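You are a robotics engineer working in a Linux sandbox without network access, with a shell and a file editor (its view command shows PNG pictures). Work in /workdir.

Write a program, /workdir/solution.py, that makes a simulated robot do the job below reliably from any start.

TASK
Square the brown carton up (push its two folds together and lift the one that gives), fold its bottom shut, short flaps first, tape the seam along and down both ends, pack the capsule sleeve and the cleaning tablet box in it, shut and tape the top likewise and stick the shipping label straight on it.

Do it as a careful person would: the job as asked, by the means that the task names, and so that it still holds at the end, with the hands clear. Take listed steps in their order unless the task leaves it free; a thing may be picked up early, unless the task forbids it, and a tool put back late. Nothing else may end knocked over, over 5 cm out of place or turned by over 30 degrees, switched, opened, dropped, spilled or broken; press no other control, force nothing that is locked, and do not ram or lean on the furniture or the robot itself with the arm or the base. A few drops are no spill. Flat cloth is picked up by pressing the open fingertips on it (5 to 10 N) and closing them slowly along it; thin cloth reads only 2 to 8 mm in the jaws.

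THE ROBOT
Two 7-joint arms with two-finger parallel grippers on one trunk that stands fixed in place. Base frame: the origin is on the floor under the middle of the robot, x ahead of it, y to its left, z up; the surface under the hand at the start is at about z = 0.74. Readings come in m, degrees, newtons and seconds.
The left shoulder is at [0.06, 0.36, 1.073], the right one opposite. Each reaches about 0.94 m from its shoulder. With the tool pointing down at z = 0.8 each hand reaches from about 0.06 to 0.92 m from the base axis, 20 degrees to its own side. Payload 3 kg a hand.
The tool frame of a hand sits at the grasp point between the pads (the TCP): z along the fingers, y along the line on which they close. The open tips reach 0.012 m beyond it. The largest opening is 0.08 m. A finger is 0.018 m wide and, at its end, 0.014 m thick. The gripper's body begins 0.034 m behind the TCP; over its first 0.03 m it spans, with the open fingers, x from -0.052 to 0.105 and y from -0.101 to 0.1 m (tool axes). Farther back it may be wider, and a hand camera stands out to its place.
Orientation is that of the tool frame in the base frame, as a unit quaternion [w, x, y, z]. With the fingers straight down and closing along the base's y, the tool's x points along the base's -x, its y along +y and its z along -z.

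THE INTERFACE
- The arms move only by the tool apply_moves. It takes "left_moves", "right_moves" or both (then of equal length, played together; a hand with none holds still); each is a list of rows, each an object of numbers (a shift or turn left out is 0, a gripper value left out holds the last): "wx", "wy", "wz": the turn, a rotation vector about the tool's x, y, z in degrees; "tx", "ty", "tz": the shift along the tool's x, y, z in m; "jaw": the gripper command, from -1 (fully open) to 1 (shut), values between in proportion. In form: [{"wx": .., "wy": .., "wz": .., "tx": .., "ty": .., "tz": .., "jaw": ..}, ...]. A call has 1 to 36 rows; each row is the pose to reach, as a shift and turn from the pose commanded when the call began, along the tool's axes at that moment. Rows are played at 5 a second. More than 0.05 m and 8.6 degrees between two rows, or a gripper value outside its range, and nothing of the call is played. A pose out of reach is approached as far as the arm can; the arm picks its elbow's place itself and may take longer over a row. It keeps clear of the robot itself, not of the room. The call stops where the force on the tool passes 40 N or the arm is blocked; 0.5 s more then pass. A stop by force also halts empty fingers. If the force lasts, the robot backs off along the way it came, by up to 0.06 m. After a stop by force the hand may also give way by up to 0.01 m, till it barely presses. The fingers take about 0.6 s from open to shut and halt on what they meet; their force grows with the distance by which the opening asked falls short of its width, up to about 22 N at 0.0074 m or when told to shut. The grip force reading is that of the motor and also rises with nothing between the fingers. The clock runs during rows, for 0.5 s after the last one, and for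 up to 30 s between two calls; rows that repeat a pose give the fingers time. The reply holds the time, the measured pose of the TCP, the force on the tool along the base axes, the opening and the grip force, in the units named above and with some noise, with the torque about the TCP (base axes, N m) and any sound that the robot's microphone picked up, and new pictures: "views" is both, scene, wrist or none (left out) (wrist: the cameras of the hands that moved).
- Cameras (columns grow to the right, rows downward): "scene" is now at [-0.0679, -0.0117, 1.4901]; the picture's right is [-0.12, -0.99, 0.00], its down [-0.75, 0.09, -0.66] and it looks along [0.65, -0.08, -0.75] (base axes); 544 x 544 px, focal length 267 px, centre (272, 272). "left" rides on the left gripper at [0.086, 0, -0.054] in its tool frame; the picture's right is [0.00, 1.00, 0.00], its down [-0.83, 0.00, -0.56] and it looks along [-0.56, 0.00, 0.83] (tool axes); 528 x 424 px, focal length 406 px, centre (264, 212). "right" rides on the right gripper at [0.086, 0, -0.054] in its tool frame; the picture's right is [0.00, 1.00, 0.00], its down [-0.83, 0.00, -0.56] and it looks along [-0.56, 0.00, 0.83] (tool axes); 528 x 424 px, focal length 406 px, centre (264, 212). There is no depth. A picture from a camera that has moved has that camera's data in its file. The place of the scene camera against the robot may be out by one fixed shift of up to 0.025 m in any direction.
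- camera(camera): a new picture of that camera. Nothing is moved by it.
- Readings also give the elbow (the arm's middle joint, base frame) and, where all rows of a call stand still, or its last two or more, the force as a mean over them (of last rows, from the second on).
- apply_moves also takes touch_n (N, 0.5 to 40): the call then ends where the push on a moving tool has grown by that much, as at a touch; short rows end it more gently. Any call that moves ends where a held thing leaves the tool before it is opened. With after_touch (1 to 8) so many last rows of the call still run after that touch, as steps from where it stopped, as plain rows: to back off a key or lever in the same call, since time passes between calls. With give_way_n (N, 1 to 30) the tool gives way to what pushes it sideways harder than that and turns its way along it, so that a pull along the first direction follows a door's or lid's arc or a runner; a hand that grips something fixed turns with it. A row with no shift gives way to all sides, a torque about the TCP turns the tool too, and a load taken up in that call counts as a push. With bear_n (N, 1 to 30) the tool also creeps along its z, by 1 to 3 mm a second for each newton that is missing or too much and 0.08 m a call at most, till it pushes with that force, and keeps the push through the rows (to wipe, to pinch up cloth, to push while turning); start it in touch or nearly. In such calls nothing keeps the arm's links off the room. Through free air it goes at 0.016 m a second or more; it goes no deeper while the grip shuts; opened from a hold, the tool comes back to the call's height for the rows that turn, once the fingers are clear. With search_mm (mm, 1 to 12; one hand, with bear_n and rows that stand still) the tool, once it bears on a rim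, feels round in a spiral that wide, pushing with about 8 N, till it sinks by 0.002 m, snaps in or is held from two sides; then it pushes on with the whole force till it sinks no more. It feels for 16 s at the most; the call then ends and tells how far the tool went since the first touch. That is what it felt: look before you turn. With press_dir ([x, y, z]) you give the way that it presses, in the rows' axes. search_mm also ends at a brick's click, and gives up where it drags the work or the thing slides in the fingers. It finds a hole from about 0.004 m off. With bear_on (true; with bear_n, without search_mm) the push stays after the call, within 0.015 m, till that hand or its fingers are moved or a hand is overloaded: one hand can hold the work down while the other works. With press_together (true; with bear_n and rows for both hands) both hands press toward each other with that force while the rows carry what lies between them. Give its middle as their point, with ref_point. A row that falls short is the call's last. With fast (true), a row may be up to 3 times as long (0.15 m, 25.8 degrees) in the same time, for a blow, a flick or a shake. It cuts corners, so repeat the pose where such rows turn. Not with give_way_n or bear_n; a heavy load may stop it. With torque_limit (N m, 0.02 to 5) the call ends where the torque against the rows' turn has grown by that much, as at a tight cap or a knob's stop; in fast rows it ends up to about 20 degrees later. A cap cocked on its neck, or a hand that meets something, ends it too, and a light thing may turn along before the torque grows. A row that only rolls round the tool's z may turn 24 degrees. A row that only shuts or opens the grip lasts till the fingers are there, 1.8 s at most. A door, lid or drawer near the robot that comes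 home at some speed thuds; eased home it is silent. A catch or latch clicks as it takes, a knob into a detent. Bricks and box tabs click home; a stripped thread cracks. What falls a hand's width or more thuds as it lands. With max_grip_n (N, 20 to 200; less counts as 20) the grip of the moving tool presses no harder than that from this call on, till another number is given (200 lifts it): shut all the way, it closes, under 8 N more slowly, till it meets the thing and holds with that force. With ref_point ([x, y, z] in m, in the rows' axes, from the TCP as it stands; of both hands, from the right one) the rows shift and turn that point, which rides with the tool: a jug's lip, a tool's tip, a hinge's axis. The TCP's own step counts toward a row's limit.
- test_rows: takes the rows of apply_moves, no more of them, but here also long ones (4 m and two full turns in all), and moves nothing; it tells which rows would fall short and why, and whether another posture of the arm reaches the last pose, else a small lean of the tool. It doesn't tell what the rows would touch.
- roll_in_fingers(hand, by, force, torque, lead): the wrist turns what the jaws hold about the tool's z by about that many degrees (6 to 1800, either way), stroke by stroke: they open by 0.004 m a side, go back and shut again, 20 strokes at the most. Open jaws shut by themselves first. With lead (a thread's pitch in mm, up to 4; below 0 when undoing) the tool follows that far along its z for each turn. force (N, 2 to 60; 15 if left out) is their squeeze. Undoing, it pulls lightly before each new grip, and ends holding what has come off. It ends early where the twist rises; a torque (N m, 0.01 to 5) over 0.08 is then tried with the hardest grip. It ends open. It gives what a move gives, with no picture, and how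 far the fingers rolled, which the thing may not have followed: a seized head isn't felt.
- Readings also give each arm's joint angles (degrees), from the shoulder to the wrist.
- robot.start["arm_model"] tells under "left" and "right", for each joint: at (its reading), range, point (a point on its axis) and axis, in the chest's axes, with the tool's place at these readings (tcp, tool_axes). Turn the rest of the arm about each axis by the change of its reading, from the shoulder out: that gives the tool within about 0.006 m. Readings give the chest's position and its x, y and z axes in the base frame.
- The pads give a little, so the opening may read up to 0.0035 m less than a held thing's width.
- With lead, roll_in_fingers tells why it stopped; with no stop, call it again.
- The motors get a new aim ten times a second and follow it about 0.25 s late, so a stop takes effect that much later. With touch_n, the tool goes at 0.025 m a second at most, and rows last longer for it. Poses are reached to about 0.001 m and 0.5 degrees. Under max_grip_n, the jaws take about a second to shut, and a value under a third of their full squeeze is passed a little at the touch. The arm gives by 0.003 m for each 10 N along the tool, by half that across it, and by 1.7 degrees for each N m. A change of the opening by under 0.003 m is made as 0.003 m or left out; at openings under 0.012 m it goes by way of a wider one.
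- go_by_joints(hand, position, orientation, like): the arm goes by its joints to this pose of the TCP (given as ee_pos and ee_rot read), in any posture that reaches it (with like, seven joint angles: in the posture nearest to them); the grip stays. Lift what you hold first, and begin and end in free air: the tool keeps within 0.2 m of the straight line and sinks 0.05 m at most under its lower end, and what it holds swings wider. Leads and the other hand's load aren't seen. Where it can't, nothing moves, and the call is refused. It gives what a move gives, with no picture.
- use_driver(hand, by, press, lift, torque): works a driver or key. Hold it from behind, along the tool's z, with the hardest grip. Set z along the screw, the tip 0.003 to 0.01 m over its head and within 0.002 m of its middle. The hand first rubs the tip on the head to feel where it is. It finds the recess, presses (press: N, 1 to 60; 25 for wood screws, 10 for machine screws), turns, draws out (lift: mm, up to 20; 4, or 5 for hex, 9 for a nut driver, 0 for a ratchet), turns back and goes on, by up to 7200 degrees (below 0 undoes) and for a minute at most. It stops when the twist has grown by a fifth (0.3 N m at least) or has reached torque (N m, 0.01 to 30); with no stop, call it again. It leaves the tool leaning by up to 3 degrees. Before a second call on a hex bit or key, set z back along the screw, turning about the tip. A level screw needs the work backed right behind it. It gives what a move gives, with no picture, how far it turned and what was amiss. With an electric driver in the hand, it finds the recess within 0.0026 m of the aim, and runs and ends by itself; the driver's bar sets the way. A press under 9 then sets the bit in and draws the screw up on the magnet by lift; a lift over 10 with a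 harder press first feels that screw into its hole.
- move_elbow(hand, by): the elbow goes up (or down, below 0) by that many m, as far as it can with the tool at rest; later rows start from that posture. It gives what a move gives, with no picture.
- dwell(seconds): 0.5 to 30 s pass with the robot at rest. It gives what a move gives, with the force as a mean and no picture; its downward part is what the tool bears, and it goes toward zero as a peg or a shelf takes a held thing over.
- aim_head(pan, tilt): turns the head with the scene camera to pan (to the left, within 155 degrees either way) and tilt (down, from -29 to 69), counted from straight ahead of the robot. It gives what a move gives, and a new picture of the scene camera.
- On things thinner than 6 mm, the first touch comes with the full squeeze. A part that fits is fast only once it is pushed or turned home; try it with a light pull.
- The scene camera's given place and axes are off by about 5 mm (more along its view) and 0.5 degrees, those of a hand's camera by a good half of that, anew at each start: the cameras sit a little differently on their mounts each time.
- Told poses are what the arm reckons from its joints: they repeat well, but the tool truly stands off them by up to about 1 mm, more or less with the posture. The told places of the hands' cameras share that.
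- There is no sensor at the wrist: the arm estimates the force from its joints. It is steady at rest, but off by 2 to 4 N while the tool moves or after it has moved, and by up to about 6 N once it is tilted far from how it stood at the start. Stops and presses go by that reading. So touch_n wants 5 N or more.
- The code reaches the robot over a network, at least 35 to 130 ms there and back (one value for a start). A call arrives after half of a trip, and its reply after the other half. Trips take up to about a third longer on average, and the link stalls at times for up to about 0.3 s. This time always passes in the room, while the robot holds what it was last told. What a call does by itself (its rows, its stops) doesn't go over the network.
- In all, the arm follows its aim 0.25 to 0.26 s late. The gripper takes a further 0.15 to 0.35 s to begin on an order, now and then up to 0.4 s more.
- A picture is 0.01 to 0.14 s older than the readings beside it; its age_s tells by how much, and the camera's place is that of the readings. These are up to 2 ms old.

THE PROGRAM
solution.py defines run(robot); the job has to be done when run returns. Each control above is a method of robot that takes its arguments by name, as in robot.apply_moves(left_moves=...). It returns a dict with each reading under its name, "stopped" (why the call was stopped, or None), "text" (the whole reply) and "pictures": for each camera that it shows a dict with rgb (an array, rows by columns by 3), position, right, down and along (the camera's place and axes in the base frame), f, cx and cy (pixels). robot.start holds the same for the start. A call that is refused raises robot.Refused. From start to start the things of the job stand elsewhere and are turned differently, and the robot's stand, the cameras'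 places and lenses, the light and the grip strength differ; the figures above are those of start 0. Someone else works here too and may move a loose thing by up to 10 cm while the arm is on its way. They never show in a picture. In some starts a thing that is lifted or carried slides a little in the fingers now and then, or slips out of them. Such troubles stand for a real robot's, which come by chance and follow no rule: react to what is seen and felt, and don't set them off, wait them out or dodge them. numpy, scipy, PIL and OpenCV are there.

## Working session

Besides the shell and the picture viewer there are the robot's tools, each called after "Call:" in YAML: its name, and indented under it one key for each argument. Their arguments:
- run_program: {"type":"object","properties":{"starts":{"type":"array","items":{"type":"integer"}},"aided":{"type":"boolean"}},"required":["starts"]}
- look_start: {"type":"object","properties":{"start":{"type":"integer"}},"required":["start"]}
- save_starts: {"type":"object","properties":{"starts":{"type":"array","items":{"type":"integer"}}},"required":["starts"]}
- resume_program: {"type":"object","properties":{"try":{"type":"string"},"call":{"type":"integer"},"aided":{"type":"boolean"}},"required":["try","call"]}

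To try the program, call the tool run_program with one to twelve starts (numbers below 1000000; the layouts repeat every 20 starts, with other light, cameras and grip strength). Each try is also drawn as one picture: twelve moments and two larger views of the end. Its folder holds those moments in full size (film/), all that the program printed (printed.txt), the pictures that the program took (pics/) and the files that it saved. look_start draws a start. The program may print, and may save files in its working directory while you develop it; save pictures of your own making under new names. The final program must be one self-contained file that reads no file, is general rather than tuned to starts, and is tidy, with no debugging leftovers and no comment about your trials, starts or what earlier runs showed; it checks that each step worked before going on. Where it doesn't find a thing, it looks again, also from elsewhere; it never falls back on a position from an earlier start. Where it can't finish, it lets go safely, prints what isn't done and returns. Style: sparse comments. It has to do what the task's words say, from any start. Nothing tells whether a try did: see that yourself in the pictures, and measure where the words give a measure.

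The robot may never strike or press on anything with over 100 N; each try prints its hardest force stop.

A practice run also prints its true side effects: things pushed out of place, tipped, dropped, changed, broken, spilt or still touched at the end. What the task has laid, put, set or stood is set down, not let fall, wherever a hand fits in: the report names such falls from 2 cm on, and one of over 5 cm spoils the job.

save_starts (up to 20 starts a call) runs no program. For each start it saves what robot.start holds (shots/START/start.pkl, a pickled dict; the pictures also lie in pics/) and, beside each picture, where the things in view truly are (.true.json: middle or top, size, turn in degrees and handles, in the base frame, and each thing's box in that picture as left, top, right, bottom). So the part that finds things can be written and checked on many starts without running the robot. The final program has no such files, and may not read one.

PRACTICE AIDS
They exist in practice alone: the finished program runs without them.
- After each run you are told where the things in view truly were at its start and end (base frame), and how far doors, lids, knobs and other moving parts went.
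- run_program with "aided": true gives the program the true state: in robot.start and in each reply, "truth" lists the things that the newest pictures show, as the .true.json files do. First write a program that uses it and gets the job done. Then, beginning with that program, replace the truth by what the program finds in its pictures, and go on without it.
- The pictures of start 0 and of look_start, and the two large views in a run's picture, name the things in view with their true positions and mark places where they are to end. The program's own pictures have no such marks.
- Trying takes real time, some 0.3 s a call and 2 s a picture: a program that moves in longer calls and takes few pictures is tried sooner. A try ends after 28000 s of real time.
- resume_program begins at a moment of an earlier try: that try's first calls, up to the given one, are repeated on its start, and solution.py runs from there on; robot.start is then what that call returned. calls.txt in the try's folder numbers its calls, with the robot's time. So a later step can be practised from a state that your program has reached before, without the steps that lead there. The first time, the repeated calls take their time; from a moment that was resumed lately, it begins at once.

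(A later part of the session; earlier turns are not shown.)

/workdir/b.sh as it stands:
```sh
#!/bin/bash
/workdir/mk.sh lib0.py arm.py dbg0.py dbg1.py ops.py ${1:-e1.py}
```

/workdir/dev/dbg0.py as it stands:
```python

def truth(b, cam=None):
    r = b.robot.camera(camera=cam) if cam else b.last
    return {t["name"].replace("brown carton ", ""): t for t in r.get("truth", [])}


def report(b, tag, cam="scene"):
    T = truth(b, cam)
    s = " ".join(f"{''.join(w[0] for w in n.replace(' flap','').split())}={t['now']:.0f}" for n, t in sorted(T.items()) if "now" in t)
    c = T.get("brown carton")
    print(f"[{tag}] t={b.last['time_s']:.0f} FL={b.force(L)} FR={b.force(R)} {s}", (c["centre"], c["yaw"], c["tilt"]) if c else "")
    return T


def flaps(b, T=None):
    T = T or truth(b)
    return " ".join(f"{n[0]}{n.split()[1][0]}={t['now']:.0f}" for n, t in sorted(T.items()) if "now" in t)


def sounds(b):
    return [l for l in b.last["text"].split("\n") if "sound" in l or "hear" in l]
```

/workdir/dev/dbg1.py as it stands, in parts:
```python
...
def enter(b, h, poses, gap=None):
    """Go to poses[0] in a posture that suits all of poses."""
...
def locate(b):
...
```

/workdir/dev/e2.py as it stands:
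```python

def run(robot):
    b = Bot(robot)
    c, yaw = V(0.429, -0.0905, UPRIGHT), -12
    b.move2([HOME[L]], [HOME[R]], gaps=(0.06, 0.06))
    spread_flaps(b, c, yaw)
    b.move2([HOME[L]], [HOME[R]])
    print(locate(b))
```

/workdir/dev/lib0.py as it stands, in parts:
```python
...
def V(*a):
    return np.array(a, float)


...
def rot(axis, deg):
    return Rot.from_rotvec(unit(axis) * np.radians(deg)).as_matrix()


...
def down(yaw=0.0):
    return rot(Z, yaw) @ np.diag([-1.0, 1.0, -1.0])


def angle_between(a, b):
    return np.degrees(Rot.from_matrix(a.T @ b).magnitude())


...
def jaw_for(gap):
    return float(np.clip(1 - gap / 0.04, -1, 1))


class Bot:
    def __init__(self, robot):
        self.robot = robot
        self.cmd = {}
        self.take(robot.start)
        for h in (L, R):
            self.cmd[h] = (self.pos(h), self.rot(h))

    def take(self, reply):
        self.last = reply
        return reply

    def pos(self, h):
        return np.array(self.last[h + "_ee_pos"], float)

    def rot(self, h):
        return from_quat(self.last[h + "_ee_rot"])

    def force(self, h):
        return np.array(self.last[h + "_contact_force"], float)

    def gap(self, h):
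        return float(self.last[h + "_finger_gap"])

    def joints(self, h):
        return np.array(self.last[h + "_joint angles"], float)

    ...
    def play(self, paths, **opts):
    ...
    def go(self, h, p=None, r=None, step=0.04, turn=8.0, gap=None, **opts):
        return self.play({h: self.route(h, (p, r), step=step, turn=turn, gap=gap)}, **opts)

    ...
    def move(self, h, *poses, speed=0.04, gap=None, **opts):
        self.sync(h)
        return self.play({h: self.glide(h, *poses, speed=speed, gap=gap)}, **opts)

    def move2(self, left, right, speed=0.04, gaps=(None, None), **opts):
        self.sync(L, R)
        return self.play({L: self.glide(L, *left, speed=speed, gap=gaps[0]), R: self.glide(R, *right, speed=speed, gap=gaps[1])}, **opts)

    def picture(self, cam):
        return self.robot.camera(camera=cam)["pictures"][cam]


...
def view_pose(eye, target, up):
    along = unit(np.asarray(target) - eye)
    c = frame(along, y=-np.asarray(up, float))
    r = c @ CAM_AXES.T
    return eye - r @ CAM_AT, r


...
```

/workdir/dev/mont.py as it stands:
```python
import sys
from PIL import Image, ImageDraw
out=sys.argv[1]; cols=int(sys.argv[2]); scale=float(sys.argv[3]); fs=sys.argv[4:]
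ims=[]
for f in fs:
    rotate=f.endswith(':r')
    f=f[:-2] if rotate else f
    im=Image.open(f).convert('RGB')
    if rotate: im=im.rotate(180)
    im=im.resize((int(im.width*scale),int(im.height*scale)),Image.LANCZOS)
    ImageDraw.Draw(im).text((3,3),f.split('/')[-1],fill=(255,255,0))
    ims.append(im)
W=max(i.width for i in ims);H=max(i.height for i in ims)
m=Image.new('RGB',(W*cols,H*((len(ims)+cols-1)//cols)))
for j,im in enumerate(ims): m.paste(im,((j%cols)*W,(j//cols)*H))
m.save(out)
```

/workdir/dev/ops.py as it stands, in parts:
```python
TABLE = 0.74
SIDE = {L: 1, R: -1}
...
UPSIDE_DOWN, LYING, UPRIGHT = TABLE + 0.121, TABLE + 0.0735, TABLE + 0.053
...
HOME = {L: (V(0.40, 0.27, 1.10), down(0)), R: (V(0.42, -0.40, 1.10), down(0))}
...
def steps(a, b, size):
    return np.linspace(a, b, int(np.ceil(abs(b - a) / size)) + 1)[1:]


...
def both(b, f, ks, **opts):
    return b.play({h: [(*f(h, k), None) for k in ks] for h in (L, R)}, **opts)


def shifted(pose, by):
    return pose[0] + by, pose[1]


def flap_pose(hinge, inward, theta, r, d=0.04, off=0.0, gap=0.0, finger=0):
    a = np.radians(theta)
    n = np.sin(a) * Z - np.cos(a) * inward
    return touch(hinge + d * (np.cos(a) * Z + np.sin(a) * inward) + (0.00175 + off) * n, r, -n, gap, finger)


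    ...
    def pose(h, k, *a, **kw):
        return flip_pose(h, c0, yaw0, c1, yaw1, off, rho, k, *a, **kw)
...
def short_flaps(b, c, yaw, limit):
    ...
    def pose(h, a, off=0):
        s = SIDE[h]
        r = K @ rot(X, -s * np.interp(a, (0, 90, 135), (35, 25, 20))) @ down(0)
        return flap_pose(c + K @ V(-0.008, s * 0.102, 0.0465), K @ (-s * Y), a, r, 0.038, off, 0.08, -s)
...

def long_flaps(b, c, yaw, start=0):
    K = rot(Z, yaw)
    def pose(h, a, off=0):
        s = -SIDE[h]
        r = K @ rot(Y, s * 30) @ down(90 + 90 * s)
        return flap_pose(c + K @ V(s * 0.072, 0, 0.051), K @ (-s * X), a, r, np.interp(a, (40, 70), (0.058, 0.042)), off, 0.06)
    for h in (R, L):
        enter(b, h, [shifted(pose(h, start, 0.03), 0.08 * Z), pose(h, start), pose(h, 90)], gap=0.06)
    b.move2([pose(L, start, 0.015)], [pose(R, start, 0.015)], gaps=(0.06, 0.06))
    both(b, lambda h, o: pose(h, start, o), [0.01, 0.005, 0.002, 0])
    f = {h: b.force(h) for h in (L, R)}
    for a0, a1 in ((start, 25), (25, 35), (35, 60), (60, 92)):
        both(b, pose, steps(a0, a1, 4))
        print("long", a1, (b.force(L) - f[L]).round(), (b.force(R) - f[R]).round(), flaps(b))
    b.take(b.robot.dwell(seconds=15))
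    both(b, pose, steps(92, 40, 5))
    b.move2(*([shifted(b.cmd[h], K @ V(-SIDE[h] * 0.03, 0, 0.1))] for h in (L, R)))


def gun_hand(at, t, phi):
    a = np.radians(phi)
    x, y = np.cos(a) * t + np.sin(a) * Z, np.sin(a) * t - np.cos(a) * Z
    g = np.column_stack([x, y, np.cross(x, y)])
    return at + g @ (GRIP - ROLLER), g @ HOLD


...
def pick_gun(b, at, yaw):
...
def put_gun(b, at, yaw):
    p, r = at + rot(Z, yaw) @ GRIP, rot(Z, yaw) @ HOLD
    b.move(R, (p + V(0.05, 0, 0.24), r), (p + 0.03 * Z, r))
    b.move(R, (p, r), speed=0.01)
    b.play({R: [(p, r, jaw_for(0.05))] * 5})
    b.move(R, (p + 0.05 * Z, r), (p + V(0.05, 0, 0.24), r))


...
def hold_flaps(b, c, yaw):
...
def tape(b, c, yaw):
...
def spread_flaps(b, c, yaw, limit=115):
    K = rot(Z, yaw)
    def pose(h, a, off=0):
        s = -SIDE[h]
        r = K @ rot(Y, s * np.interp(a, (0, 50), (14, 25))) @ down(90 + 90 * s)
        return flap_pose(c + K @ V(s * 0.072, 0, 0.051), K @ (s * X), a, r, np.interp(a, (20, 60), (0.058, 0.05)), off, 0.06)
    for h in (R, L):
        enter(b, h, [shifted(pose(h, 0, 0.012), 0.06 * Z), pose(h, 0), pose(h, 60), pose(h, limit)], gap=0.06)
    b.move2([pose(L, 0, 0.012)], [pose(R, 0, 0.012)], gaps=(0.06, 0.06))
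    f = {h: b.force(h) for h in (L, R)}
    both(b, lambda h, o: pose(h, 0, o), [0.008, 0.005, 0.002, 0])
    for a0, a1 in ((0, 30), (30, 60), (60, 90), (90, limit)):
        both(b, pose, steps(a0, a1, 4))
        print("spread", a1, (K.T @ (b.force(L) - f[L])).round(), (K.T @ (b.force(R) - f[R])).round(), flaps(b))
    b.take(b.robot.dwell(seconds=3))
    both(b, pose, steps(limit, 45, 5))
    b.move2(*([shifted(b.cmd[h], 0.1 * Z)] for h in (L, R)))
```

Call:
resume_program:
  try: "057_start14"
  call: 120
  aided: true

```text
start 14: the program crashed; ended at 331 s after 5 calls; force stops 0; side effects: none; picture: runs/059_start14/film.png
truly, at the start (base frame, m): capsule sleeve middle [0.65, -0.02, 0.76], turned -87.0 degrees; brown carton inside top [0.4, -0.05, 0.813], turned -90.0 degrees; cleaning tablet box middle [0.61, -0.207, 0.757], turned 77.0 degrees; shipping label middle [0.595, 0.21, 0.815], turned -90.0 degrees; long dark post middle [0.615, 0.405, 0.832], turned -90.0 degrees; label feeder middle [0.621, 0.21, 0.777], turned -90.0 degrees; long dark post middle [0.615, 0.455, 0.832], turned -90.0 degrees; short pale post middle [0.615, 0.505, 0.818], turned -90.0 degrees; brown carton back top flap middle [0.531, -0.19, 0.751], turned to 0.0 degrees (shut 90.0, open 0.0); post rack middle [0.615, 0.48, 0.758], turned -90.0 degrees; brown carton back wall middle [0.445, -0.19, 0.751], turned to 178.0 degrees (shut 90.0, open 0.0); short pale post middle [0.615, 0.555, 0.818], turned -90.0 degrees; red tape gun middle [0.509, -0.426, 0.769], turned 10.0 degrees; brown carton back bottom flap middle [0.359, -0.19, 0.751], turned to 0.0 degrees (shut 90.0, open 0.0); brown carton front top flap middle [0.531, -0.05, 0.742],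 turned to 0.0 degrees (shut 90.0, open 0.0); brown carton left top flap middle [0.527, -0.02, 0.748], turned to 0.0 degrees (shut 90.0, open 0.0)
truly, at the end (base frame, m): brown carton middle [0.5, -0.103, 0.792], turned -102.0 degrees; cleaning tablet box middle [0.61, -0.207, 0.757], turned 77.0 degrees; brown carton front top flap middle [0.499, -0.103, 0.879], turned to 1.2 degrees (shut 90.0, open 0.0); brown carton back top flap middle [0.359, -0.078, 0.879], turned to 0.8 degrees (shut 90.0, open 0.0); brown carton right top flap middle [0.409, -0.19, 0.875], turned to 0.0 degrees (shut 90.0, open 0.0); brown carton left top flap middle [0.449, 0.009, 0.875], turned to -0.0 degrees (shut 90.0, open 0.0); brown carton right wall middle [0.408, -0.19, 0.792], turned to 88.2 degrees (shut 90.0, open 0.0); brown carton left wall middle [0.449, 0.009, 0.792], turned to 88.2 degrees (shut 90.0, open 0.0); brown carton back wall middle [0.358, -0.078, 0.792], turned to 91.8 degrees (shut 90.0, open 0.0); brown carton front bottom flap middle [0.465, -0.096, 0.742], turned to 90.3 degrees (shut 90.0, open 0.0); brown carton right bottom flap middle [0.415, -0.155, 0.746], turned to 90.1 degrees (shut 90.0, open 0.0); brown carton back bottom flap middle [0.393, -0.085, 0.742], turned to 90.3 degrees (shut 90.0, open 0.0); leaflet middle [0.819, -0.12, 0.873], turned -90.0 degrees; red tape gun middle [0.512, -0.425, 0.769], turned 10.0 degrees
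truly, parts that move: brown carton back top flap turns from 90 (shut) to 0 (open) degrees: 0 at the start, 0 to 0.8 on the way, 0.8 at the end; brown carton back wall turns from 90 (shut) to 0 (open) degrees: 178 at the start, 91.8 to 178 on the way, 91.8 at the end; brown carton back bottom flap turns from 90 (shut) to 0 (open) degrees: 0 at the start, 0 to 90.3 on the way, 90.3 at the end; brown carton front top flap turns from 90 (shut) to 0 (open) degrees: 0 at the start, 0 to 1.2 on the way, 1.2 at the end; brown carton left top flap turns from 90 (shut) to 0 (open) degrees: 0 at the start, 0 to 0 on the way, -0 at the end; brown carton right top flap turns from 90 (shut) to 0 (open) degrees: 0 at the start, 0 to 0 on the way, 0 at the end; brown carton left wall turns from 90 (shut) to 0 (open) degrees: 88.2 at the start, 88.2 to 88.2 on the way, 88.2 at the end; brown carton right wall turns from 90 (shut) to 0 (open) degrees: 88.2 at the start, 88.2 to 88.2 on the way, 88.2 at the end
enter right rows 26 46
enter left rows 23 7
Traceback (most recent call last):
  File "solution.py", line 582, in run
    spread_flaps(b, c, yaw)
    ~~~~~~~~~~~~^^^^^^^^^^^
  File "solution.py", line 570, in spread_flaps
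    both(b, lambda h, o: pose(h, 0, o), [0.008, 0.005, 0.002, 0])
    ~~~~^^^^^^^^^^^^^^^^^^^^^^^^^^^^^^^^^^^^^^^^^^^^^^^^^^^^^^^^^
  File "solution.py", line 340, in both
    return b.play({h: [(*f(h, k), None) for k in ks] for h in (L, R)}, **opts)
           ~~~~~~^^^^^^^^^^^^^^^^^^^^^^^^^^^^^^^^^^^^^^^^^^^^^^^^^^^^^^^^^^^^^
  File "solution.py", line 99, in play
    reply = self.take(self.robot.apply_moves(**args, **opts))
                      ~~~~~~~~~~~~~~~~~~~~~~^^^^^^^^^^^^^^^^
Refused: row 1 steps farther than a row can; nothing moved
```

```bash
cd /workdir/dev; python3 - <<'EOF'
s=open('lib0.py').read()
s=s.replace('''> 5:
                    self.cmd[h] =''','''> 5:
                    if not reply["stopped"]:
                        print("SHORT", h, self.pos(h) - p, "%.0f" % angle_between(self.rot(h), r), self.joints(h), reply["text"][:200].split("time")[0])
                    self.cmd[h] =''')
open('lib0.py','w').write(s)
EOF
../b.sh e2.py; ls ../runs/059_start14/film; python3 mont.py ../pics/m.png 2 1 $(ls ../runs/059_start14/film/* | tail -4)
```

```text
ok
00_316s.png
01_316s.png
02_316s.png
03_316s.png
04_316s.png
05_316s.png
06_316s.png
07_316s.png
08_316s.png
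09_331s.png
10_331s.png
11_331s.png
```

Call:
resume_program:
  try: "057_start14"
  call: 120
  aided: true

```text
start 14: the program crashed; ended at 332 s after 5 calls; force stops 0; side effects: none; picture: runs/060_start14/film.png
truly, at the start (base frame, m): capsule sleeve middle [0.65, -0.02, 0.76], turned -87.0 degrees; brown carton inside top [0.4, -0.05, 0.813], turned -90.0 degrees; cleaning tablet box middle [0.61, -0.207, 0.757], turned 77.0 degrees; shipping label middle [0.595, 0.21, 0.815], turned -90.0 degrees; long dark post middle [0.615, 0.405, 0.832], turned -90.0 degrees; label feeder middle [0.621, 0.21, 0.777], turned -90.0 degrees; long dark post middle [0.615, 0.455, 0.832], turned -90.0 degrees; short pale post middle [0.615, 0.505, 0.818], turned -90.0 degrees; brown carton back top flap middle [0.531, -0.19, 0.751], turned to 0.0 degrees (shut 90.0, open 0.0); post rack middle [0.615, 0.48, 0.758], turned -90.0 degrees; brown carton back wall middle [0.445, -0.19, 0.751], turned to 178.0 degrees (shut 90.0, open 0.0); short pale post middle [0.615, 0.555, 0.818], turned -90.0 degrees; red tape gun middle [0.509, -0.426, 0.769], turned 10.0 degrees; brown carton back bottom flap middle [0.359, -0.19, 0.751], turned to 0.0 degrees (shut 90.0, open 0.0); brown carton front top flap middle [0.531, -0.05, 0.742], turned to 0.0 degrees (shut 90.0, open 0.0); brown carton left top flap middle [0.527, -0.02, 0.748], turned to 0.0 degrees (shut 90.0, open 0.0)
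truly, at the end (base frame, m): brown carton middle [0.5, -0.103, 0.792], turned -102.0 degrees; cleaning tablet box middle [0.61, -0.207, 0.757], turned 77.0 degrees; brown carton front top flap middle [0.499, -0.103, 0.879], turned to 1.2 degrees (shut 90.0, open 0.0); brown carton back top flap middle [0.359, -0.078, 0.879], turned to 0.8 degrees (shut 90.0, open 0.0); brown carton right top flap middle [0.409, -0.19, 0.875], turned to 0.0 degrees (shut 90.0, open 0.0); brown carton left top flap middle [0.449, 0.009, 0.875], turned to -0.0 degrees (shut 90.0, open 0.0); brown carton right wall middle [0.408, -0.19, 0.792], turned to 88.2 degrees (shut 90.0, open 0.0); brown carton left wall middle [0.449, 0.009, 0.792], turned to 88.2 degrees (shut 90.0, open 0.0); brown carton back wall middle [0.358, -0.078, 0.792], turned to 91.8 degrees (shut 90.0, open 0.0); brown carton front bottom flap middle [0.465, -0.096, 0.742], turned to 90.3 degrees (shut 90.0, open 0.0); brown carton right bottom flap middle [0.415, -0.155, 0.746], turned to 90.1 degrees (shut 90.0, open 0.0); brown carton back bottom flap middle [0.393, -0.085, 0.742], turned to 90.3 degrees (shut 90.0, open 0.0); leaflet middle [0.819, -0.12, 0.873], turned -90.0 degrees; red tape gun middle [0.512, -0.425, 0.769], turned 10.0 degrees
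truly, parts that move: brown carton back top flap turns from 90 (shut) to 0 (open) degrees: 0 at the start, 0 to 0.8 on the way, 0.8 at the end; brown carton back wall turns from 90 (shut) to 0 (open) degrees: 178 at the start, 91.8 to 178 on the way, 91.8 at the end; brown carton back bottom flap turns from 90 (shut) to 0 (open) degrees: 0 at the start, 0 to 90.3 on the way, 90.3 at the end; brown carton front top flap turns from 90 (shut) to 0 (open) degrees: 0 at the start, 0 to 1.2 on the way, 1.2 at the end; brown carton left top flap turns from 90 (shut) to 0 (open) degrees: 0 at the start, 0 to 0 on the way, -0 at the end; brown carton right top flap turns from 90 (shut) to 0 (open) degrees: 0 at the start, 0 to 0 on the way, 0 at the end; brown carton left wall turns from 90 (shut) to 0 (open) degrees: 88.2 at the start, 88.2 to 88.2 on the way, 88.2 at the end; brown carton right wall turns from 90 (shut) to 0 (open) degrees: 88.2 at the start, 88.2 to 88.2 on the way, 88.2 at the end
enter right rows 26 46
enter left rows 23 7
SHORT left [0.0047 0.0582 0.0189] 3 [ 53.5  -5.9  -2.3 140.3 -12.9  37.4  51. ] 
SHORT left [0.0043 0.0526 0.0709] 3 [ 53.6  -4.4  -2.  139.9 -13.2  36.3  51.7] 
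SHORT right [-0.0013 -0.0003  0.03  ] 0 [ -45.4   23.7   76.3  128.9  -15.7   57.  -126.2] 
Traceback (most recent call last):
  File "solution.py", line 584, in run
    spread_flaps(b, c, yaw)
    ~~~~~~~~~~~~^^^^^^^^^^^
  File "solution.py", line 572, in spread_flaps
    both(b, lambda h, o: pose(h, 0, o), [0.008, 0.005, 0.002, 0])
    ~~~~^^^^^^^^^^^^^^^^^^^^^^^^^^^^^^^^^^^^^^^^^^^^^^^^^^^^^^^^^
  File "solution.py", line 342, in both
    return b.play({h: [(*f(h, k), None) for k in ks] for h in (L, R)}, **opts)
           ~~~~~~^^^^^^^^^^^^^^^^^^^^^^^^^^^^^^^^^^^^^^^^^^^^^^^^^^^^^^^^^^^^^
  File "solution.py", line 99, in play
    reply = self.take(self.robot.apply_moves(**args, **opts))
                      ~~~~~~~~~~~~~~~~~~~~~~^^^^^^^^^^^^^^^^
Refused: row 1 steps farther than a row can; nothing moved
```

View /workdir/pics/m.png

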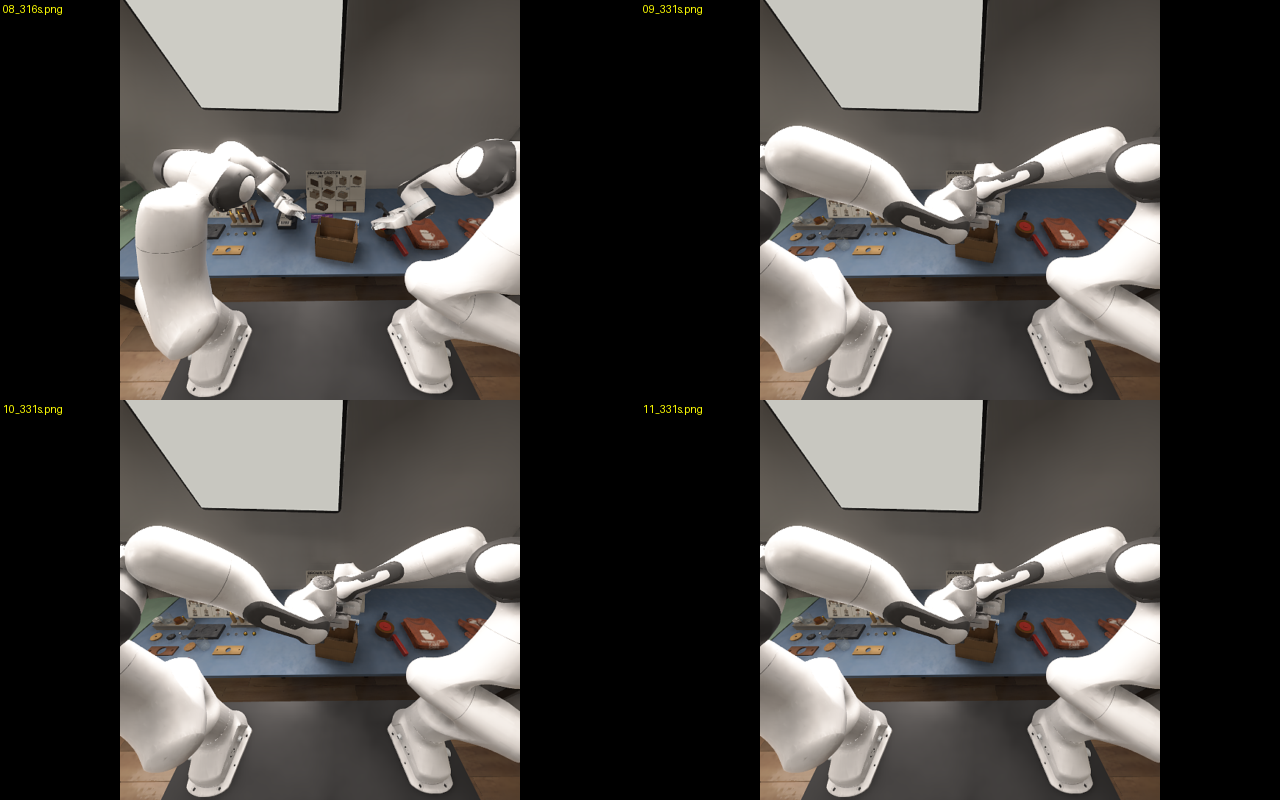

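```bash
cd /workdir/dev; python3 - <<'EOF'
s=open('ops.py').read()
s=s.replace('''r = K @ rot(Y, s * np.interp(a, (0, 50), (14, 25))) @ down(90 + 90 * s)
        return flap_pose(c + K @ V(s * 0.072, 0, 0.051), K @ (s * X), a, r, np.interp(a, (20, 60), (0.058, 0.05)), off, 0.06)''','''r = K @ rot(Y, s * np.interp(a, (30, 90), (30, 18))) @ down(90 + 90 * s)
        off += 0.013 * np.tan(np.radians(max(0, 30 - a)))
        return flap_pose(c + K @ V(s * 0.072, 0, 0.051), K @ (s * X), a, r, np.interp(a, (30, 70), (0.058, 0.05)), off, 0.06)''')
s=s.replace("pose(h, 0, 0.012), 0.06 * Z), pose(h, 0), pose(h, 60)","pose(h, 0, 0.008), 0.06 * Z), pose(h, 0), pose(h, 60)").replace("b.move2([pose(L, 0, 0.012)], [pose(R, 0, 0.012)]","b.move2([pose(L, 0, 0.008)], [pose(R, 0, 0.008)]").replace("both(b, lambda h, o: pose(h, 0, o), [0.008, 0.005, 0.002, 0])","both(b, lambda h, o: pose(h, 0, o), [0.005, 0.002, 0])")
open('ops.py','w').write(s)
EOF
../b.sh e2.py
```

```text
ok
```

Call:
resume_program:
  try: "057_start14"
  call: 120
  aided: true

```text
start 14: the program ran to its end; ended at 355 s after 14 calls; force stops 0; side effects: none; picture: runs/061_start14/film.png
truly, at the start (base frame, m): capsule sleeve middle [0.65, -0.02, 0.76], turned -87.0 degrees; brown carton inside top [0.4, -0.05, 0.813], turned -90.0 degrees; cleaning tablet box middle [0.61, -0.207, 0.757], turned 77.0 degrees; shipping label middle [0.595, 0.21, 0.815], turned -90.0 degrees; long dark post middle [0.615, 0.405, 0.832], turned -90.0 degrees; label feeder middle [0.621, 0.21, 0.777], turned -90.0 degrees; long dark post middle [0.615, 0.455, 0.832], turned -90.0 degrees; short pale post middle [0.615, 0.505, 0.818], turned -90.0 degrees; brown carton back top flap middle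 [0.531, -0.19, 0.751], turned to 0.0 degrees (shut 90.0, open 0.0); post rack middle [0.615, 0.48, 0.758], turned -90.0 degrees; brown carton back wall middle [0.445, -0.19, 0.751], turned to 178.0 degrees (shut 90.0, open 0.0); short pale post middle [0.615, 0.555, 0.818], turned -90.0 degrees; red tape gun middle [0.509, -0.426, 0.769], turned 10.0 degrees; brown carton back bottom flap middle [0.359, -0.19, 0.751], turned to 0.0 degrees (shut 90.0, open 0.0); brown carton front top flap middle [0.531, -0.05, 0.742], turned to 0.0 degrees (shut 90.0, open 0.0); brown carton left top flap middle [0.527, -0.02, 0.748], turned to 0.0 degrees (shut 90.0, open 0.0)
truly, at the end (base frame, m): brown carton middle [0.499, -0.105, 0.792], turned -103.0 degrees; capsule sleeve middle [0.65, -0.02, 0.76], turned -87.0 degrees; brown carton inside top [0.429, -0.089, 0.748], turned -103.0 degrees; cleaning tablet box middle [0.61, -0.207, 0.757], turned 77.0 degrees; shipping label middle [0.595, 0.21, 0.815], turned -90.0 degrees; brown carton right top flap middle [0.406, -0.19, 0.875], turned to 0.0 degrees (shut 90.0, open 0.0); brown carton left top flap middle [0.451, 0.008, 0.875], turned to -0.0 degrees (shut 90.0, open 0.0); red tape gun middle [0.512, -0.425, 0.769], turned 10.0 degrees; long dark post middle [0.615, 0.405, 0.832], turned -90.0 degrees; brown carton right wall middle [0.406, -0.19, 0.792], turned to 88.2 degrees (shut 90.0, open 0.0); long dark post middle [0.615, 0.455, 0.832], turned -90.0 degrees; brown carton front top flap middle [0.53, -0.112, 0.859], turned to -63.6 degrees (shut 90.0, open 0.0); label feeder middle [0.621, 0.21, 0.777], turned -90.0 degrees; folded orange t-shirt middle [0.521, -0.635, 0.791], turned -90.0 degrees; brown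 carton left wall middle [0.451, 0.008, 0.792], turned to 88.2 degrees (shut 90.0, open 0.0); brown carton back top flap middle [0.327, -0.07, 0.859], turned to -63.3 degrees (shut 90.0, open 0.0)
truly, parts that move: brown carton back top flap turns from 90 (shut) to 0 (open) degrees: 0 at the start, -111.2 to 0.8 on the way, -63.3 at the end; brown carton back wall turns from 90 (shut) to 0 (open) degrees: 178 at the start, 91.8 to 178 on the way, 91.8 at the end; brown carton back bottom flap turns from 90 (shut) to 0 (open) degrees: 0 at the start, 0 to 90.3 on the way, 90.3 at the end; brown carton front top flap turns from 90 (shut) to 0 (open) degrees: 0 at the start, -111.7 to 1.2 on the way, -63.6 at the end; brown carton left top flap turns from 90 (shut) to 0 (open) degrees: 0 at the start, 0 to 0 on the way, -0 at the end; brown carton right top flap turns from 90 (shut) to 0 (open) degrees: 0 at the start, 0 to 0 on the way, 0 at the end; brown carton left wall turns from 90 (shut) to 0 (open) degrees: 88.2 at the start, 88.2 to 88.2 on the way, 88.2 at the end; brown carton right wall turns from 90 (shut) to 0 (open) degrees: 88.2 at the start, 88.2 to 88.2 on the way, 88.2 at the end
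enter right rows 26 56
enter left rows 20 19
spread 30 [ 5. -0.  2.] [-4.  1.  2.] bb=90 bt=-28 bw=92 fb=90 ft=-29 lb=90 lt=-0 lw=88 rb=90 rt=0 rw=88
spread 60 [4. 1. 3.] [-2.  1.  6.] bb=90 bt=-56 bw=92 fb=90 ft=-57 lb=90 lt=-0 lw=88 rb=90 rt=0 rw=88
spread 90 [-2.  1.  3.] [-2.  2.  5.] bb=90 bt=-87 bw=92 fb=90 ft=-86 lb=90 lt=-0 lw=88 rb=90 rt=0 rw=88
spread 115 [3. 2. 5.] [-1.  3.  6.] bb=90 bt=-111 bw=92 fb=90 ft=-112 lb=90 lt=-0 lw=88 rb=90 rt=0 rw=88
locate [ 0.4285 -0.091   0.839 ] -12.8 bt=-63 ft=-64 lt=-0 lw=88 rt=0 rw=88
(array([ 0.4285, -0.091 ]), np.float64(-12.80426606528674))
```

```bash
cd /workdir/dev; tail -1 ../runs/061_start14/calls.txt; cat >> ops.py <<'EOF'


def grasp_pose(at, yaw, size, lean=28):
    """Near one end, leaning back from the rest of it, which lies toward yaw."""
    K = rot(Z, yaw)
    return V(*at[:2], TABLE + size[2] - 0.004) - K @ X * (size[0] / 2 - 0.016), K @ rot(Y, -lean) @ down(180)


def pack_pose(c, yaw, side, end, z):
    K = rot(Z, yaw)
    return V(*c[:2], z) + K @ V(side * 0.023, -end * 0.035, 0), K @ rot(Y, -side * 6) @ down(-90 * end)


def pack(b, h, at, heading, size, c, yaw, side, end):
    p, r = grasp_pose(at, heading, size)
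    enter(b, h, [(p + 0.2 * Z, r), (p, r), (p + 0.24 * Z, r), pack_pose(c, yaw, side, end, 1.02), pack_pose(c, yaw, side, end, 0.83)], gap=0.08)
    b.move(h, (p + 0.04 * Z, r), gap=0.075)
    b.move(h, (p, r), speed=0.02)
    b.play({h: [(p, r, jaw_for(size[1] + 0.004))] * 2 + [(p, r, jaw_for(size[1] - 0.005))] * 4})
    print("grip", b.gap(h), b.last[h + "_finger_force"])
    b.move(h, (p + 0.02 * Z, r), (V(*p[:2], 1.0), r), pack_pose(c, yaw, side, end, 1.03), pack_pose(c, yaw, side, end, 0.87))
    b.picture(h)
    def st(tag):
        T = truth(b)
        print(tag, b.pos(h)[2], (b.force(h) - f).round(), flaps(b)[6:30], [(t["centre"], t["tilt"]) for n, t in T.items() if "sleeve" in n or "tablet" in n], sounds(b))
    f = b.force(h)
    for z in (0.845, 0.835, 0.83, 0.825, 0.82, 0.815):
        b.go(h, *pack_pose(c, yaw, side, end, z), step=0.005)
        st(z)
        if (b.force(h) - f)[2] > 8:
            break
    b.play({h: [(*b.cmd[h], jaw_for(size[1] + 0.006))] * 5})
    st("open")
    b.move(h, shifted(b.cmd[h], 0.03 * Z), shifted(b.cmd[h], 0.16 * Z), speed=0.02)
    b.picture(h)
EOF
cat > e2.py <<'EOF'

def run(robot):
    b = Bot(robot)
    c, yaw = V(0.4285, -0.091, UPRIGHT), -12.8
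    pack(b, L, V(0.65, -0.02, 0), -87, V(0.15, 0.04, 0.04), c, yaw, 1, -1)
    b.move(L, HOME[L])
    c[:2], yaw = locate(b)
    pack(b, R, V(0.61, -0.207, 0), 77, V(0.11, 0.045, 0.035), c, yaw, -1, 1)
    b.move(R, HOME[R])
    print(locate(b))
EOF
../b.sh e2.py
```

```text
134 355.0 s camera
ok
```

Call:
resume_program:
  try: "061_start14"
  call: 134
  aided: true

```text
start 14: the program ran to its end; ended at 417 s after 34 calls; force stops 0; side effects: capsule sleeve was let fall 2 cm into its place; cleaning tablet box was let fall 2 cm into its place; picture: runs/062_start14/film.png
truly, at the start (base frame, m): capsule sleeve middle [0.65, -0.02, 0.76], turned -87.0 degrees; brown carton inside top [0.4, -0.05, 0.813], turned -90.0 degrees; cleaning tablet box middle [0.61, -0.207, 0.757], turned 77.0 degrees; shipping label middle [0.595, 0.21, 0.815], turned -90.0 degrees; long dark post middle [0.615, 0.405, 0.832], turned -90.0 degrees; label feeder middle [0.621, 0.21, 0.777], turned -90.0 degrees; long dark post middle [0.615, 0.455, 0.832], turned -90.0 degrees; short pale post middle [0.615, 0.505, 0.818], turned -90.0 degrees; brown carton back top flap middle [0.531, -0.19, 0.751], turned to 0.0 degrees (shut 90.0, open 0.0); post rack middle [0.615, 0.48, 0.758], turned -90.0 degrees; brown carton back wall middle [0.445, -0.19, 0.751], turned to 178.0 degrees (shut 90.0, open 0.0); short pale post middle [0.615, 0.555, 0.818], turned -90.0 degrees; red tape gun middle [0.509, -0.426, 0.769], turned 10.0 degrees; brown carton back bottom flap middle [0.359, -0.19, 0.751], turned to 0.0 degrees (shut 90.0, open 0.0); brown carton front top flap middle [0.531, -0.05, 0.742], turned to 0.0 degrees (shut 90.0, open 0.0); brown carton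 left top flap middle [0.527, -0.02, 0.748], turned to 0.0 degrees (shut 90.0, open 0.0)
truly, at the end (base frame, m): brown carton middle [0.494, -0.117, 0.792], turned -103.0 degrees; capsule sleeve middle [0.451, -0.108, 0.767], turned -101.0 degrees; brown carton inside top [0.425, -0.101, 0.748], turned -103.0 degrees; cleaning tablet box middle [0.397, -0.112, 0.765], turned 80.0 degrees; shipping label middle [0.595, 0.21, 0.815], turned -90.0 degrees; brown carton right top flap middle [0.401, -0.202, 0.875], turned to 0.0 degrees (shut 90.0, open 0.0); red tape gun middle [0.512, -0.425, 0.769], turned 10.0 degrees; brown carton left top flap middle [0.447, -0.003, 0.875], turned to -0.3 degrees (shut 90.0, open 0.0); brown carton right wall middle [0.401, -0.202, 0.792], turned to 88.2 degrees (shut 90.0, open 0.0); long dark post middle [0.615, 0.405, 0.832], turned -90.0 degrees; brown carton front top flap middle [0.525, -0.124, 0.859], turned to -63.5 degrees (shut 90.0, open 0.0); long dark post middle [0.615, 0.455, 0.832], turned -90.0 degrees; folded orange t-shirt middle [0.521, -0.635, 0.791], turned -90.0 degrees; label feeder middle [0.621, 0.21, 0.777], turned -90.0 degrees; brown carton back top flap middle [0.323, -0.081, 0.859], turned to -63.3 degrees (shut 90.0, open 0.0); brown carton left wall middle [0.447, -0.004, 0.792], turned to 88.2 degrees (shut 90.0, open 0.0)
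truly, parts that move: brown carton back top flap turns from 90 (shut) to 0 (open) degrees: 0 at the start, -111.2 to 0.8 on the way, -63.3 at the end; brown carton back wall turns from 90 (shut) to 0 (open) degrees: 178 at the start, 91.8 to 178 on the way, 91.8 at the end; brown carton back bottom flap turns from 90 (shut) to 0 (open) degrees: 0 at the start, 0 to 90.3 on the way, 90.3 at the end; brown carton front top flap turns from 90 (shut) to 0 (open) degrees: 0 at the start, -111.7 to 1.2 on the way, -63.5 at the end; brown carton left top flap turns from 90 (shut) to 0 (open) degrees: 0 at the start, -0.3 to 0 on the way, -0.3 at the end; brown carton right top flap turns from 90 (shut) to 0 (open) degrees: 0 at the start, 0 to 0 on the way, 0 at the end; brown carton left wall turns from 90 (shut) to 0 (open) degrees: 88.2 at the start, 88.2 to 88.2 on the way, 88.2 at the end; brown carton right wall turns from 90 (shut) to 0 (open) degrees: 88.2 at the start, 88.2 to 88.2 on the way, 88.2 at the end
enter left rows 25 -23
grip 0.0393 15.8
0.845 0.8458 [ 0. -1. -1.] bt=-63 bw=92 fb=90 ft=-6 [([0.452, -0.105, 0.805], 29), ([0.61, -0.207, 0.757], 0)] []
0.835 0.837 [1. 1. 3.] bt=-63 bw=92 fb=90 ft=-6 [([0.451, -0.107, 0.799], 25), ([0.61, -0.207, 0.757], 0)] []
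0.83 0.8325 [1. 1. 4.] bt=-63 bw=92 fb=90 ft=-6 [([0.451, -0.108, 0.796], 23), ([0.61, -0.207, 0.757], 0)] []
0.825 0.8257 [ 0. -0.  2.] bt=-63 bw=92 fb=90 ft=-6 [([0.449, -0.11, 0.793], 20), ([0.61, -0.207, 0.757], 0)] []
0.82 0.8219 [-1.  0.  2.] bt=-63 bw=92 fb=90 ft=-6 [([0.449, -0.111, 0.79], 18), ([0.61, -0.207, 0.757], 0)] []
0.815 0.819 [0. 1. 7.] bt=-63 bw=92 fb=90 ft=-6 [([0.449, -0.112, 0.789], 17), ([0.61, -0.207, 0.757], 0)] []
open 0.8193 [0. 1. 1.] bt=-63 bw=92 fb=90 ft=-6 [([0.451, -0.108, 0.767], 0), ([0.61, -0.207, 0.757], 0)] []
locate [ 0.424 -0.103  0.839] -13.1 bt=-63 ft=-64 lt=-0 lw=88 rt=0 rw=88
enter right rows 27 -69
grip 0.0443 15.6
0.845 0.846 [ 0. -0.  0.] bt=-63 bw=92 fb=90 ft=-6 [([0.451, -0.108, 0.767], 0), ([0.397, -0.104, 0.816], 28)] []
0.835 0.8361 [ 0. -2. -1.] bt=-63 bw=92 fb=90 ft=-6 [([0.451, -0.108, 0.767], 0), ([0.397, -0.104, 0.806], 29)] []
0.83 0.8316 [-0. -1. -1.] bt=-63 bw=92 fb=90 ft=-6 [([0.451, -0.108, 0.767], 0), ([0.397, -0.103, 0.801], 28)] []
0.825 0.8263 [-0. -2.  0.] bt=-63 bw=92 fb=90 ft=-6 [([0.451, -0.108, 0.767], 0), ([0.397, -0.103, 0.796], 28)] []
0.82 0.8214 [ 1. -3.  1.] bt=-63 bw=92 fb=90 ft=-6 [([0.451, -0.108, 0.767], 0), ([0.397, -0.103, 0.792], 28)] []
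0.815 0.8197 [ 1. -1. 12.] bt=-67 bw=92 fb=90 ft=-6 [([0.451, -0.108, 0.767], 0), ([0.398, -0.103, 0.79], 28)] []
open 0.8199 [ 1. -1.  3.] bt=-66 bw=92 fb=90 ft=-6 [([0.451, -0.108, 0.767], 0), ([0.397, -0.112, 0.765], 0)] []
locate [ 0.424 -0.103  0.839] -13.1 bt=-63 ft=-64 lt=-0 lw=88 rt=0 rw=88
(array([ 0.424, -0.103]), np.float64(-13.079123780066823))
```

```bash
cd /workdir/dev; tail -1 ../runs/062_start14/calls.txt; python3 - <<'EOF'
s=open('ops.py').read()
a=s.index('def long_flaps('); e=s.index('def gun_hand')
new='''def long_pose(h, c, K, a, off=0):
    s = -SIDE[h]
    lean = np.interp(a, (-25, 10), (0, 30))
    r = K @ rot(Y, s * lean) @ down(90 + 90 * s)
    hinge, inward = c + K @ V(s * 0.072, 0, 0.051), K @ (-s * X)
    if a < -lean:
        edge = hinge + 0.071 * (np.cos(np.radians(a)) * Z + np.sin(np.radians(a)) * inward)
        return edge + r @ V(0.0105 + off, 0, 0.001), r
    return flap_pose(hinge, inward, a, r, np.interp(a, (40, 70), (0.058, 0.042)), off, 0.06)


def long_flaps(b, c, yaw, start=0):
    K = rot(Z, yaw)
    def pose(h, a, off=0):
        return long_pose(h, c, K, a, off)
    for h in (R, L):
        enter(b, h, [shifted(pose(h, start, 0.03), 0.08 * Z), pose(h, start), pose(h, 10), pose(h, 90)], gap=0.06)
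    b.move2([pose(L, start, 0.015)], [pose(R, start, 0.015)], gaps=(0.06, 0.06))
    both(b, lambda h, o: pose(h, start, o), [0.01, 0.005, 0.002, 0])
    f = {h: b.force(h) for h in (L, R)}
    for a1 in (-45, -25, 0, 8, 16, 24, 35, 60, 92):
        if a1 <= start:
            continue
        both(b, pose, steps(start, a1, 2.4 if a1 < 40 else 4))
        start = a1
        T = truth(b)
        print("long", a1, (K.T @ (b.force(L) - f[L])).round(), (K.T @ (b.force(R) - f[R])).round(), " ".join(w for w in flaps(b).split() if w[1] == "t"), (T.get("left top flap") or {}).get("pivot"))
        if b.last["stopped"]:
            raise SystemExit
    b.take(b.robot.dwell(seconds=20))
    both(b, pose, steps(92, 30, 5))
    b.move2(*([shifted(b.cmd[h], K @ V(-SIDE[h] * 0.03, 0, 0.1))] for h in (L, R)))


'''
open('ops.py','w').write(s[:a]+new+s[e:])
EOF
cat > e2.py <<'EOF'

def run(robot):
    b = Bot(robot)
    c, yaw = V(0.424, -0.103, UPRIGHT), -13
    short_flaps(b, c, yaw, 139)
    c[:2], yaw = locate(b)
    long_flaps(b, c, yaw, -63)
    print(locate(b))
EOF
../b.sh e2.py
```

```text
168 417.1 s camera
ok
```

Call:
resume_program:
  try: "062_start14"
  call: 168
  aided: true

```text
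start 14: the program ran to its end; ended at 518 s after 26 calls; force stops 0; side effects: capsule sleeve was let fall 2 cm into its place; cleaning tablet box was let fall 2 cm into its place; picture: runs/063_start14/film.png
truly, at the start (base frame, m): capsule sleeve middle [0.65, -0.02, 0.76], turned -87.0 degrees; brown carton inside top [0.4, -0.05, 0.813], turned -90.0 degrees; cleaning tablet box middle [0.61, -0.207, 0.757], turned 77.0 degrees; shipping label middle [0.595, 0.21, 0.815], turned -90.0 degrees; long dark post middle [0.615, 0.405, 0.832], turned -90.0 degrees; label feeder middle [0.621, 0.21, 0.777], turned -90.0 degrees; long dark post middle [0.615, 0.455, 0.832], turned -90.0 degrees; short pale post middle [0.615, 0.505, 0.818], turned -90.0 degrees; brown carton back top flap middle [0.531, -0.19, 0.751], turned to 0.0 degrees (shut 90.0, open 0.0); post rack middle [0.615, 0.48, 0.758], turned -90.0 degrees; brown carton back wall middle [0.445, -0.19, 0.751], turned to 178.0 degrees (shut 90.0, open 0.0); short pale post middle [0.615, 0.555, 0.818], turned -90.0 degrees; red tape gun middle [0.509, -0.426, 0.769], turned 10.0 degrees; brown carton back bottom flap middle [0.359, -0.19, 0.751], turned to 0.0 degrees (shut 90.0, open 0.0); brown carton front top flap middle [0.531, -0.05, 0.742], turned to 0.0 degrees (shut 90.0, open 0.0); brown carton left top flap middle [0.527, -0.02, 0.748], turned to 0.0 degrees (shut 90.0, open 0.0)
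truly, at the end (base frame, m): capsule sleeve middle [0.45, -0.112, 0.767], turned -100.0 degrees; shipping label middle [0.595, 0.21, 0.815], turned -90.0 degrees; brown carton back top flap middle [0.377, -0.094, 0.869], turned to 43.1 degrees (shut 90.0, open 0.0); brown carton front top flap middle [0.47, -0.116, 0.869], turned to 42.8 degrees (shut 90.0, open 0.0); brown carton left top flap middle [0.439, -0.041, 0.842], turned to 86.0 degrees (shut 90.0, open 0.0); brown carton right top flap middle [0.408, -0.17, 0.842], turned to 86.1 degrees (shut 90.0, open 0.0); brown carton back wall middle [0.353, -0.088, 0.792], turned to 90.1 degrees (shut 90.0, open 0.0); brown carton left wall middle [0.447, -0.006, 0.792], turned to 89.9 degrees (shut 90.0, open 0.0); leaflet middle [0.819, -0.12, 0.873], turned -90.0 degrees; red tape gun middle [0.512, -0.425, 0.769], turned 10.0 degrees; label feeder middle [0.621, 0.21, 0.777], turned -90.0 degrees
truly, parts that move: brown carton back top flap turns from 90 (shut) to 0 (open) degrees: 0 at the start, -66.7 to 88.3 on the way, 43.1 at the end; brown carton back wall turns from 90 (shut) to 0 (open) degrees: 178 at the start, 90.1 to 178 on the way, 90.1 at the end; brown carton back bottom flap turns from 90 (shut) to 0 (open) degrees: 0 at the start, 0 to 0 on the way, 0 at the end; brown carton front top flap turns from 90 (shut) to 0 (open) degrees: 0 at the start, -68.2 to 88.2 on the way, 42.8 at the end; brown carton left top flap turns from 90 (shut) to 0 (open) degrees: 0 at the start, -0.3 to 134.9 on the way, 86 at the end; brown carton right top flap turns from 90 (shut) to 0 (open) degrees: 0 at the start, 0 to 135.5 on the way, 86.1 at the end; brown carton right wall turns from 90 (shut) to 0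 (open) degrees: 88.2 at the start, 88.2 to 89.9 on the way, 89.9 at the end; brown carton left wall turns from 90 (shut) to 0 (open) degrees: 88.2 at the start, 88.2 to 89.9 on the way, 89.9 at the end
enter left joints 32 > 15 26 [ 27.   1.   1. 142.  56.  42. -29.]
enter right rows 3 3
short [-1. -8.  3.] [2. 3. 3.] bt=-63 bw=92 ft=-64 lb=90 lt=134 lw=88 rb=90 rt=134 rw=88
locate [ 0.424 -0.104  0.839] -13.6 bt=-63 bw=92 ft=-64 lb=90 lt=81 lw=88 rb=90 rt=82 rw=88
enter right rows 5 47
enter left joints 16 > 12 27 [ 58.  -4.   7. 142.   1.  42.  51.]
long -45 [-0.  0.  1.] [3. 0. 3.] bt=-47 ft=-46 lt=81 rt=82 [0.448, -0.005, 0.839]
long -25 [-1.  0. -2.] [ 1. -1.  1.] bt=-26 ft=-25 lt=81 rt=82 [0.448, -0.005, 0.839]
long 0 [-1. -0. -3.] [ 3. -2. -0.] bt=-1 ft=0 lt=81 rt=82 [0.448, -0.005, 0.839]
long 8 [-2. -0. -0.] [4. 0. 0.] bt=7 ft=8 lt=81 rt=82 [0.448, -0.005, 0.839]
long 16 [-5. -0.  1.] [ 5. -0.  1.] bt=15 ft=14 lt=82 rt=82 [0.447, -0.005, 0.839]
long 24 [-5. -0.  1.] [ 4. -1.  0.] bt=23 ft=22 lt=82 rt=83 [0.447, -0.006, 0.839]
long 35 [-2. -0. -1.] [ 3. -1.  0.] bt=34 ft=34 lt=85 rt=85 [0.447, -0.006, 0.839]
long 60 [-5.  0.  2.] [ 4. -2.  1.] bt=59 ft=59 lt=88 rt=88 [0.447, -0.006, 0.839]
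long 92 [-1. -1.  6.] [ 2. -1.  6.] bt=88 ft=88 lt=90 rt=90 [0.447, -0.006, 0.839]
locate [ 0.423 -0.105  0.843] -13.7 bt=43 bw=90 ft=43 lt=86 lw=90 rt=86 rw=90
(array([ 0.423, -0.105]), np.float64(-13.650419134756987))
```

```bash
cd /workdir/dev; tail -1 ../runs/063_start14/calls.txt
cat > e2.py <<'EOF'

def run(robot):
    b = Bot(robot)
    c, yaw = V(0.423, -0.105, 0.7925), -13.7
    b.move(R, HOME[R])
    hold_flaps(b, c, yaw)
    pick_gun(b, V(0.423, -0.458, 0.769), 10)
    tape(b, c, yaw)
    put_gun(b, V(0.417, -0.459, 0.769), 10)
    print(locate(b))
    p = view_pose(c + V(-0.05, -0.25, 0.16), c + V(0, -0.05, 0.03), Z)
    enter(b, R, [p])
    b.picture(R)
    b.move(R, HOME[R])
    p = view_pose(c + V(-0.03, 0.25, 0.16), c + V(0, 0.05, 0.03), Z)
    enter(b, L, [p])
    b.picture(L)
    b.move(L, HOME[L])
EOF
../b.sh e2.py
```

```text
194 518.0 s camera
ok
```

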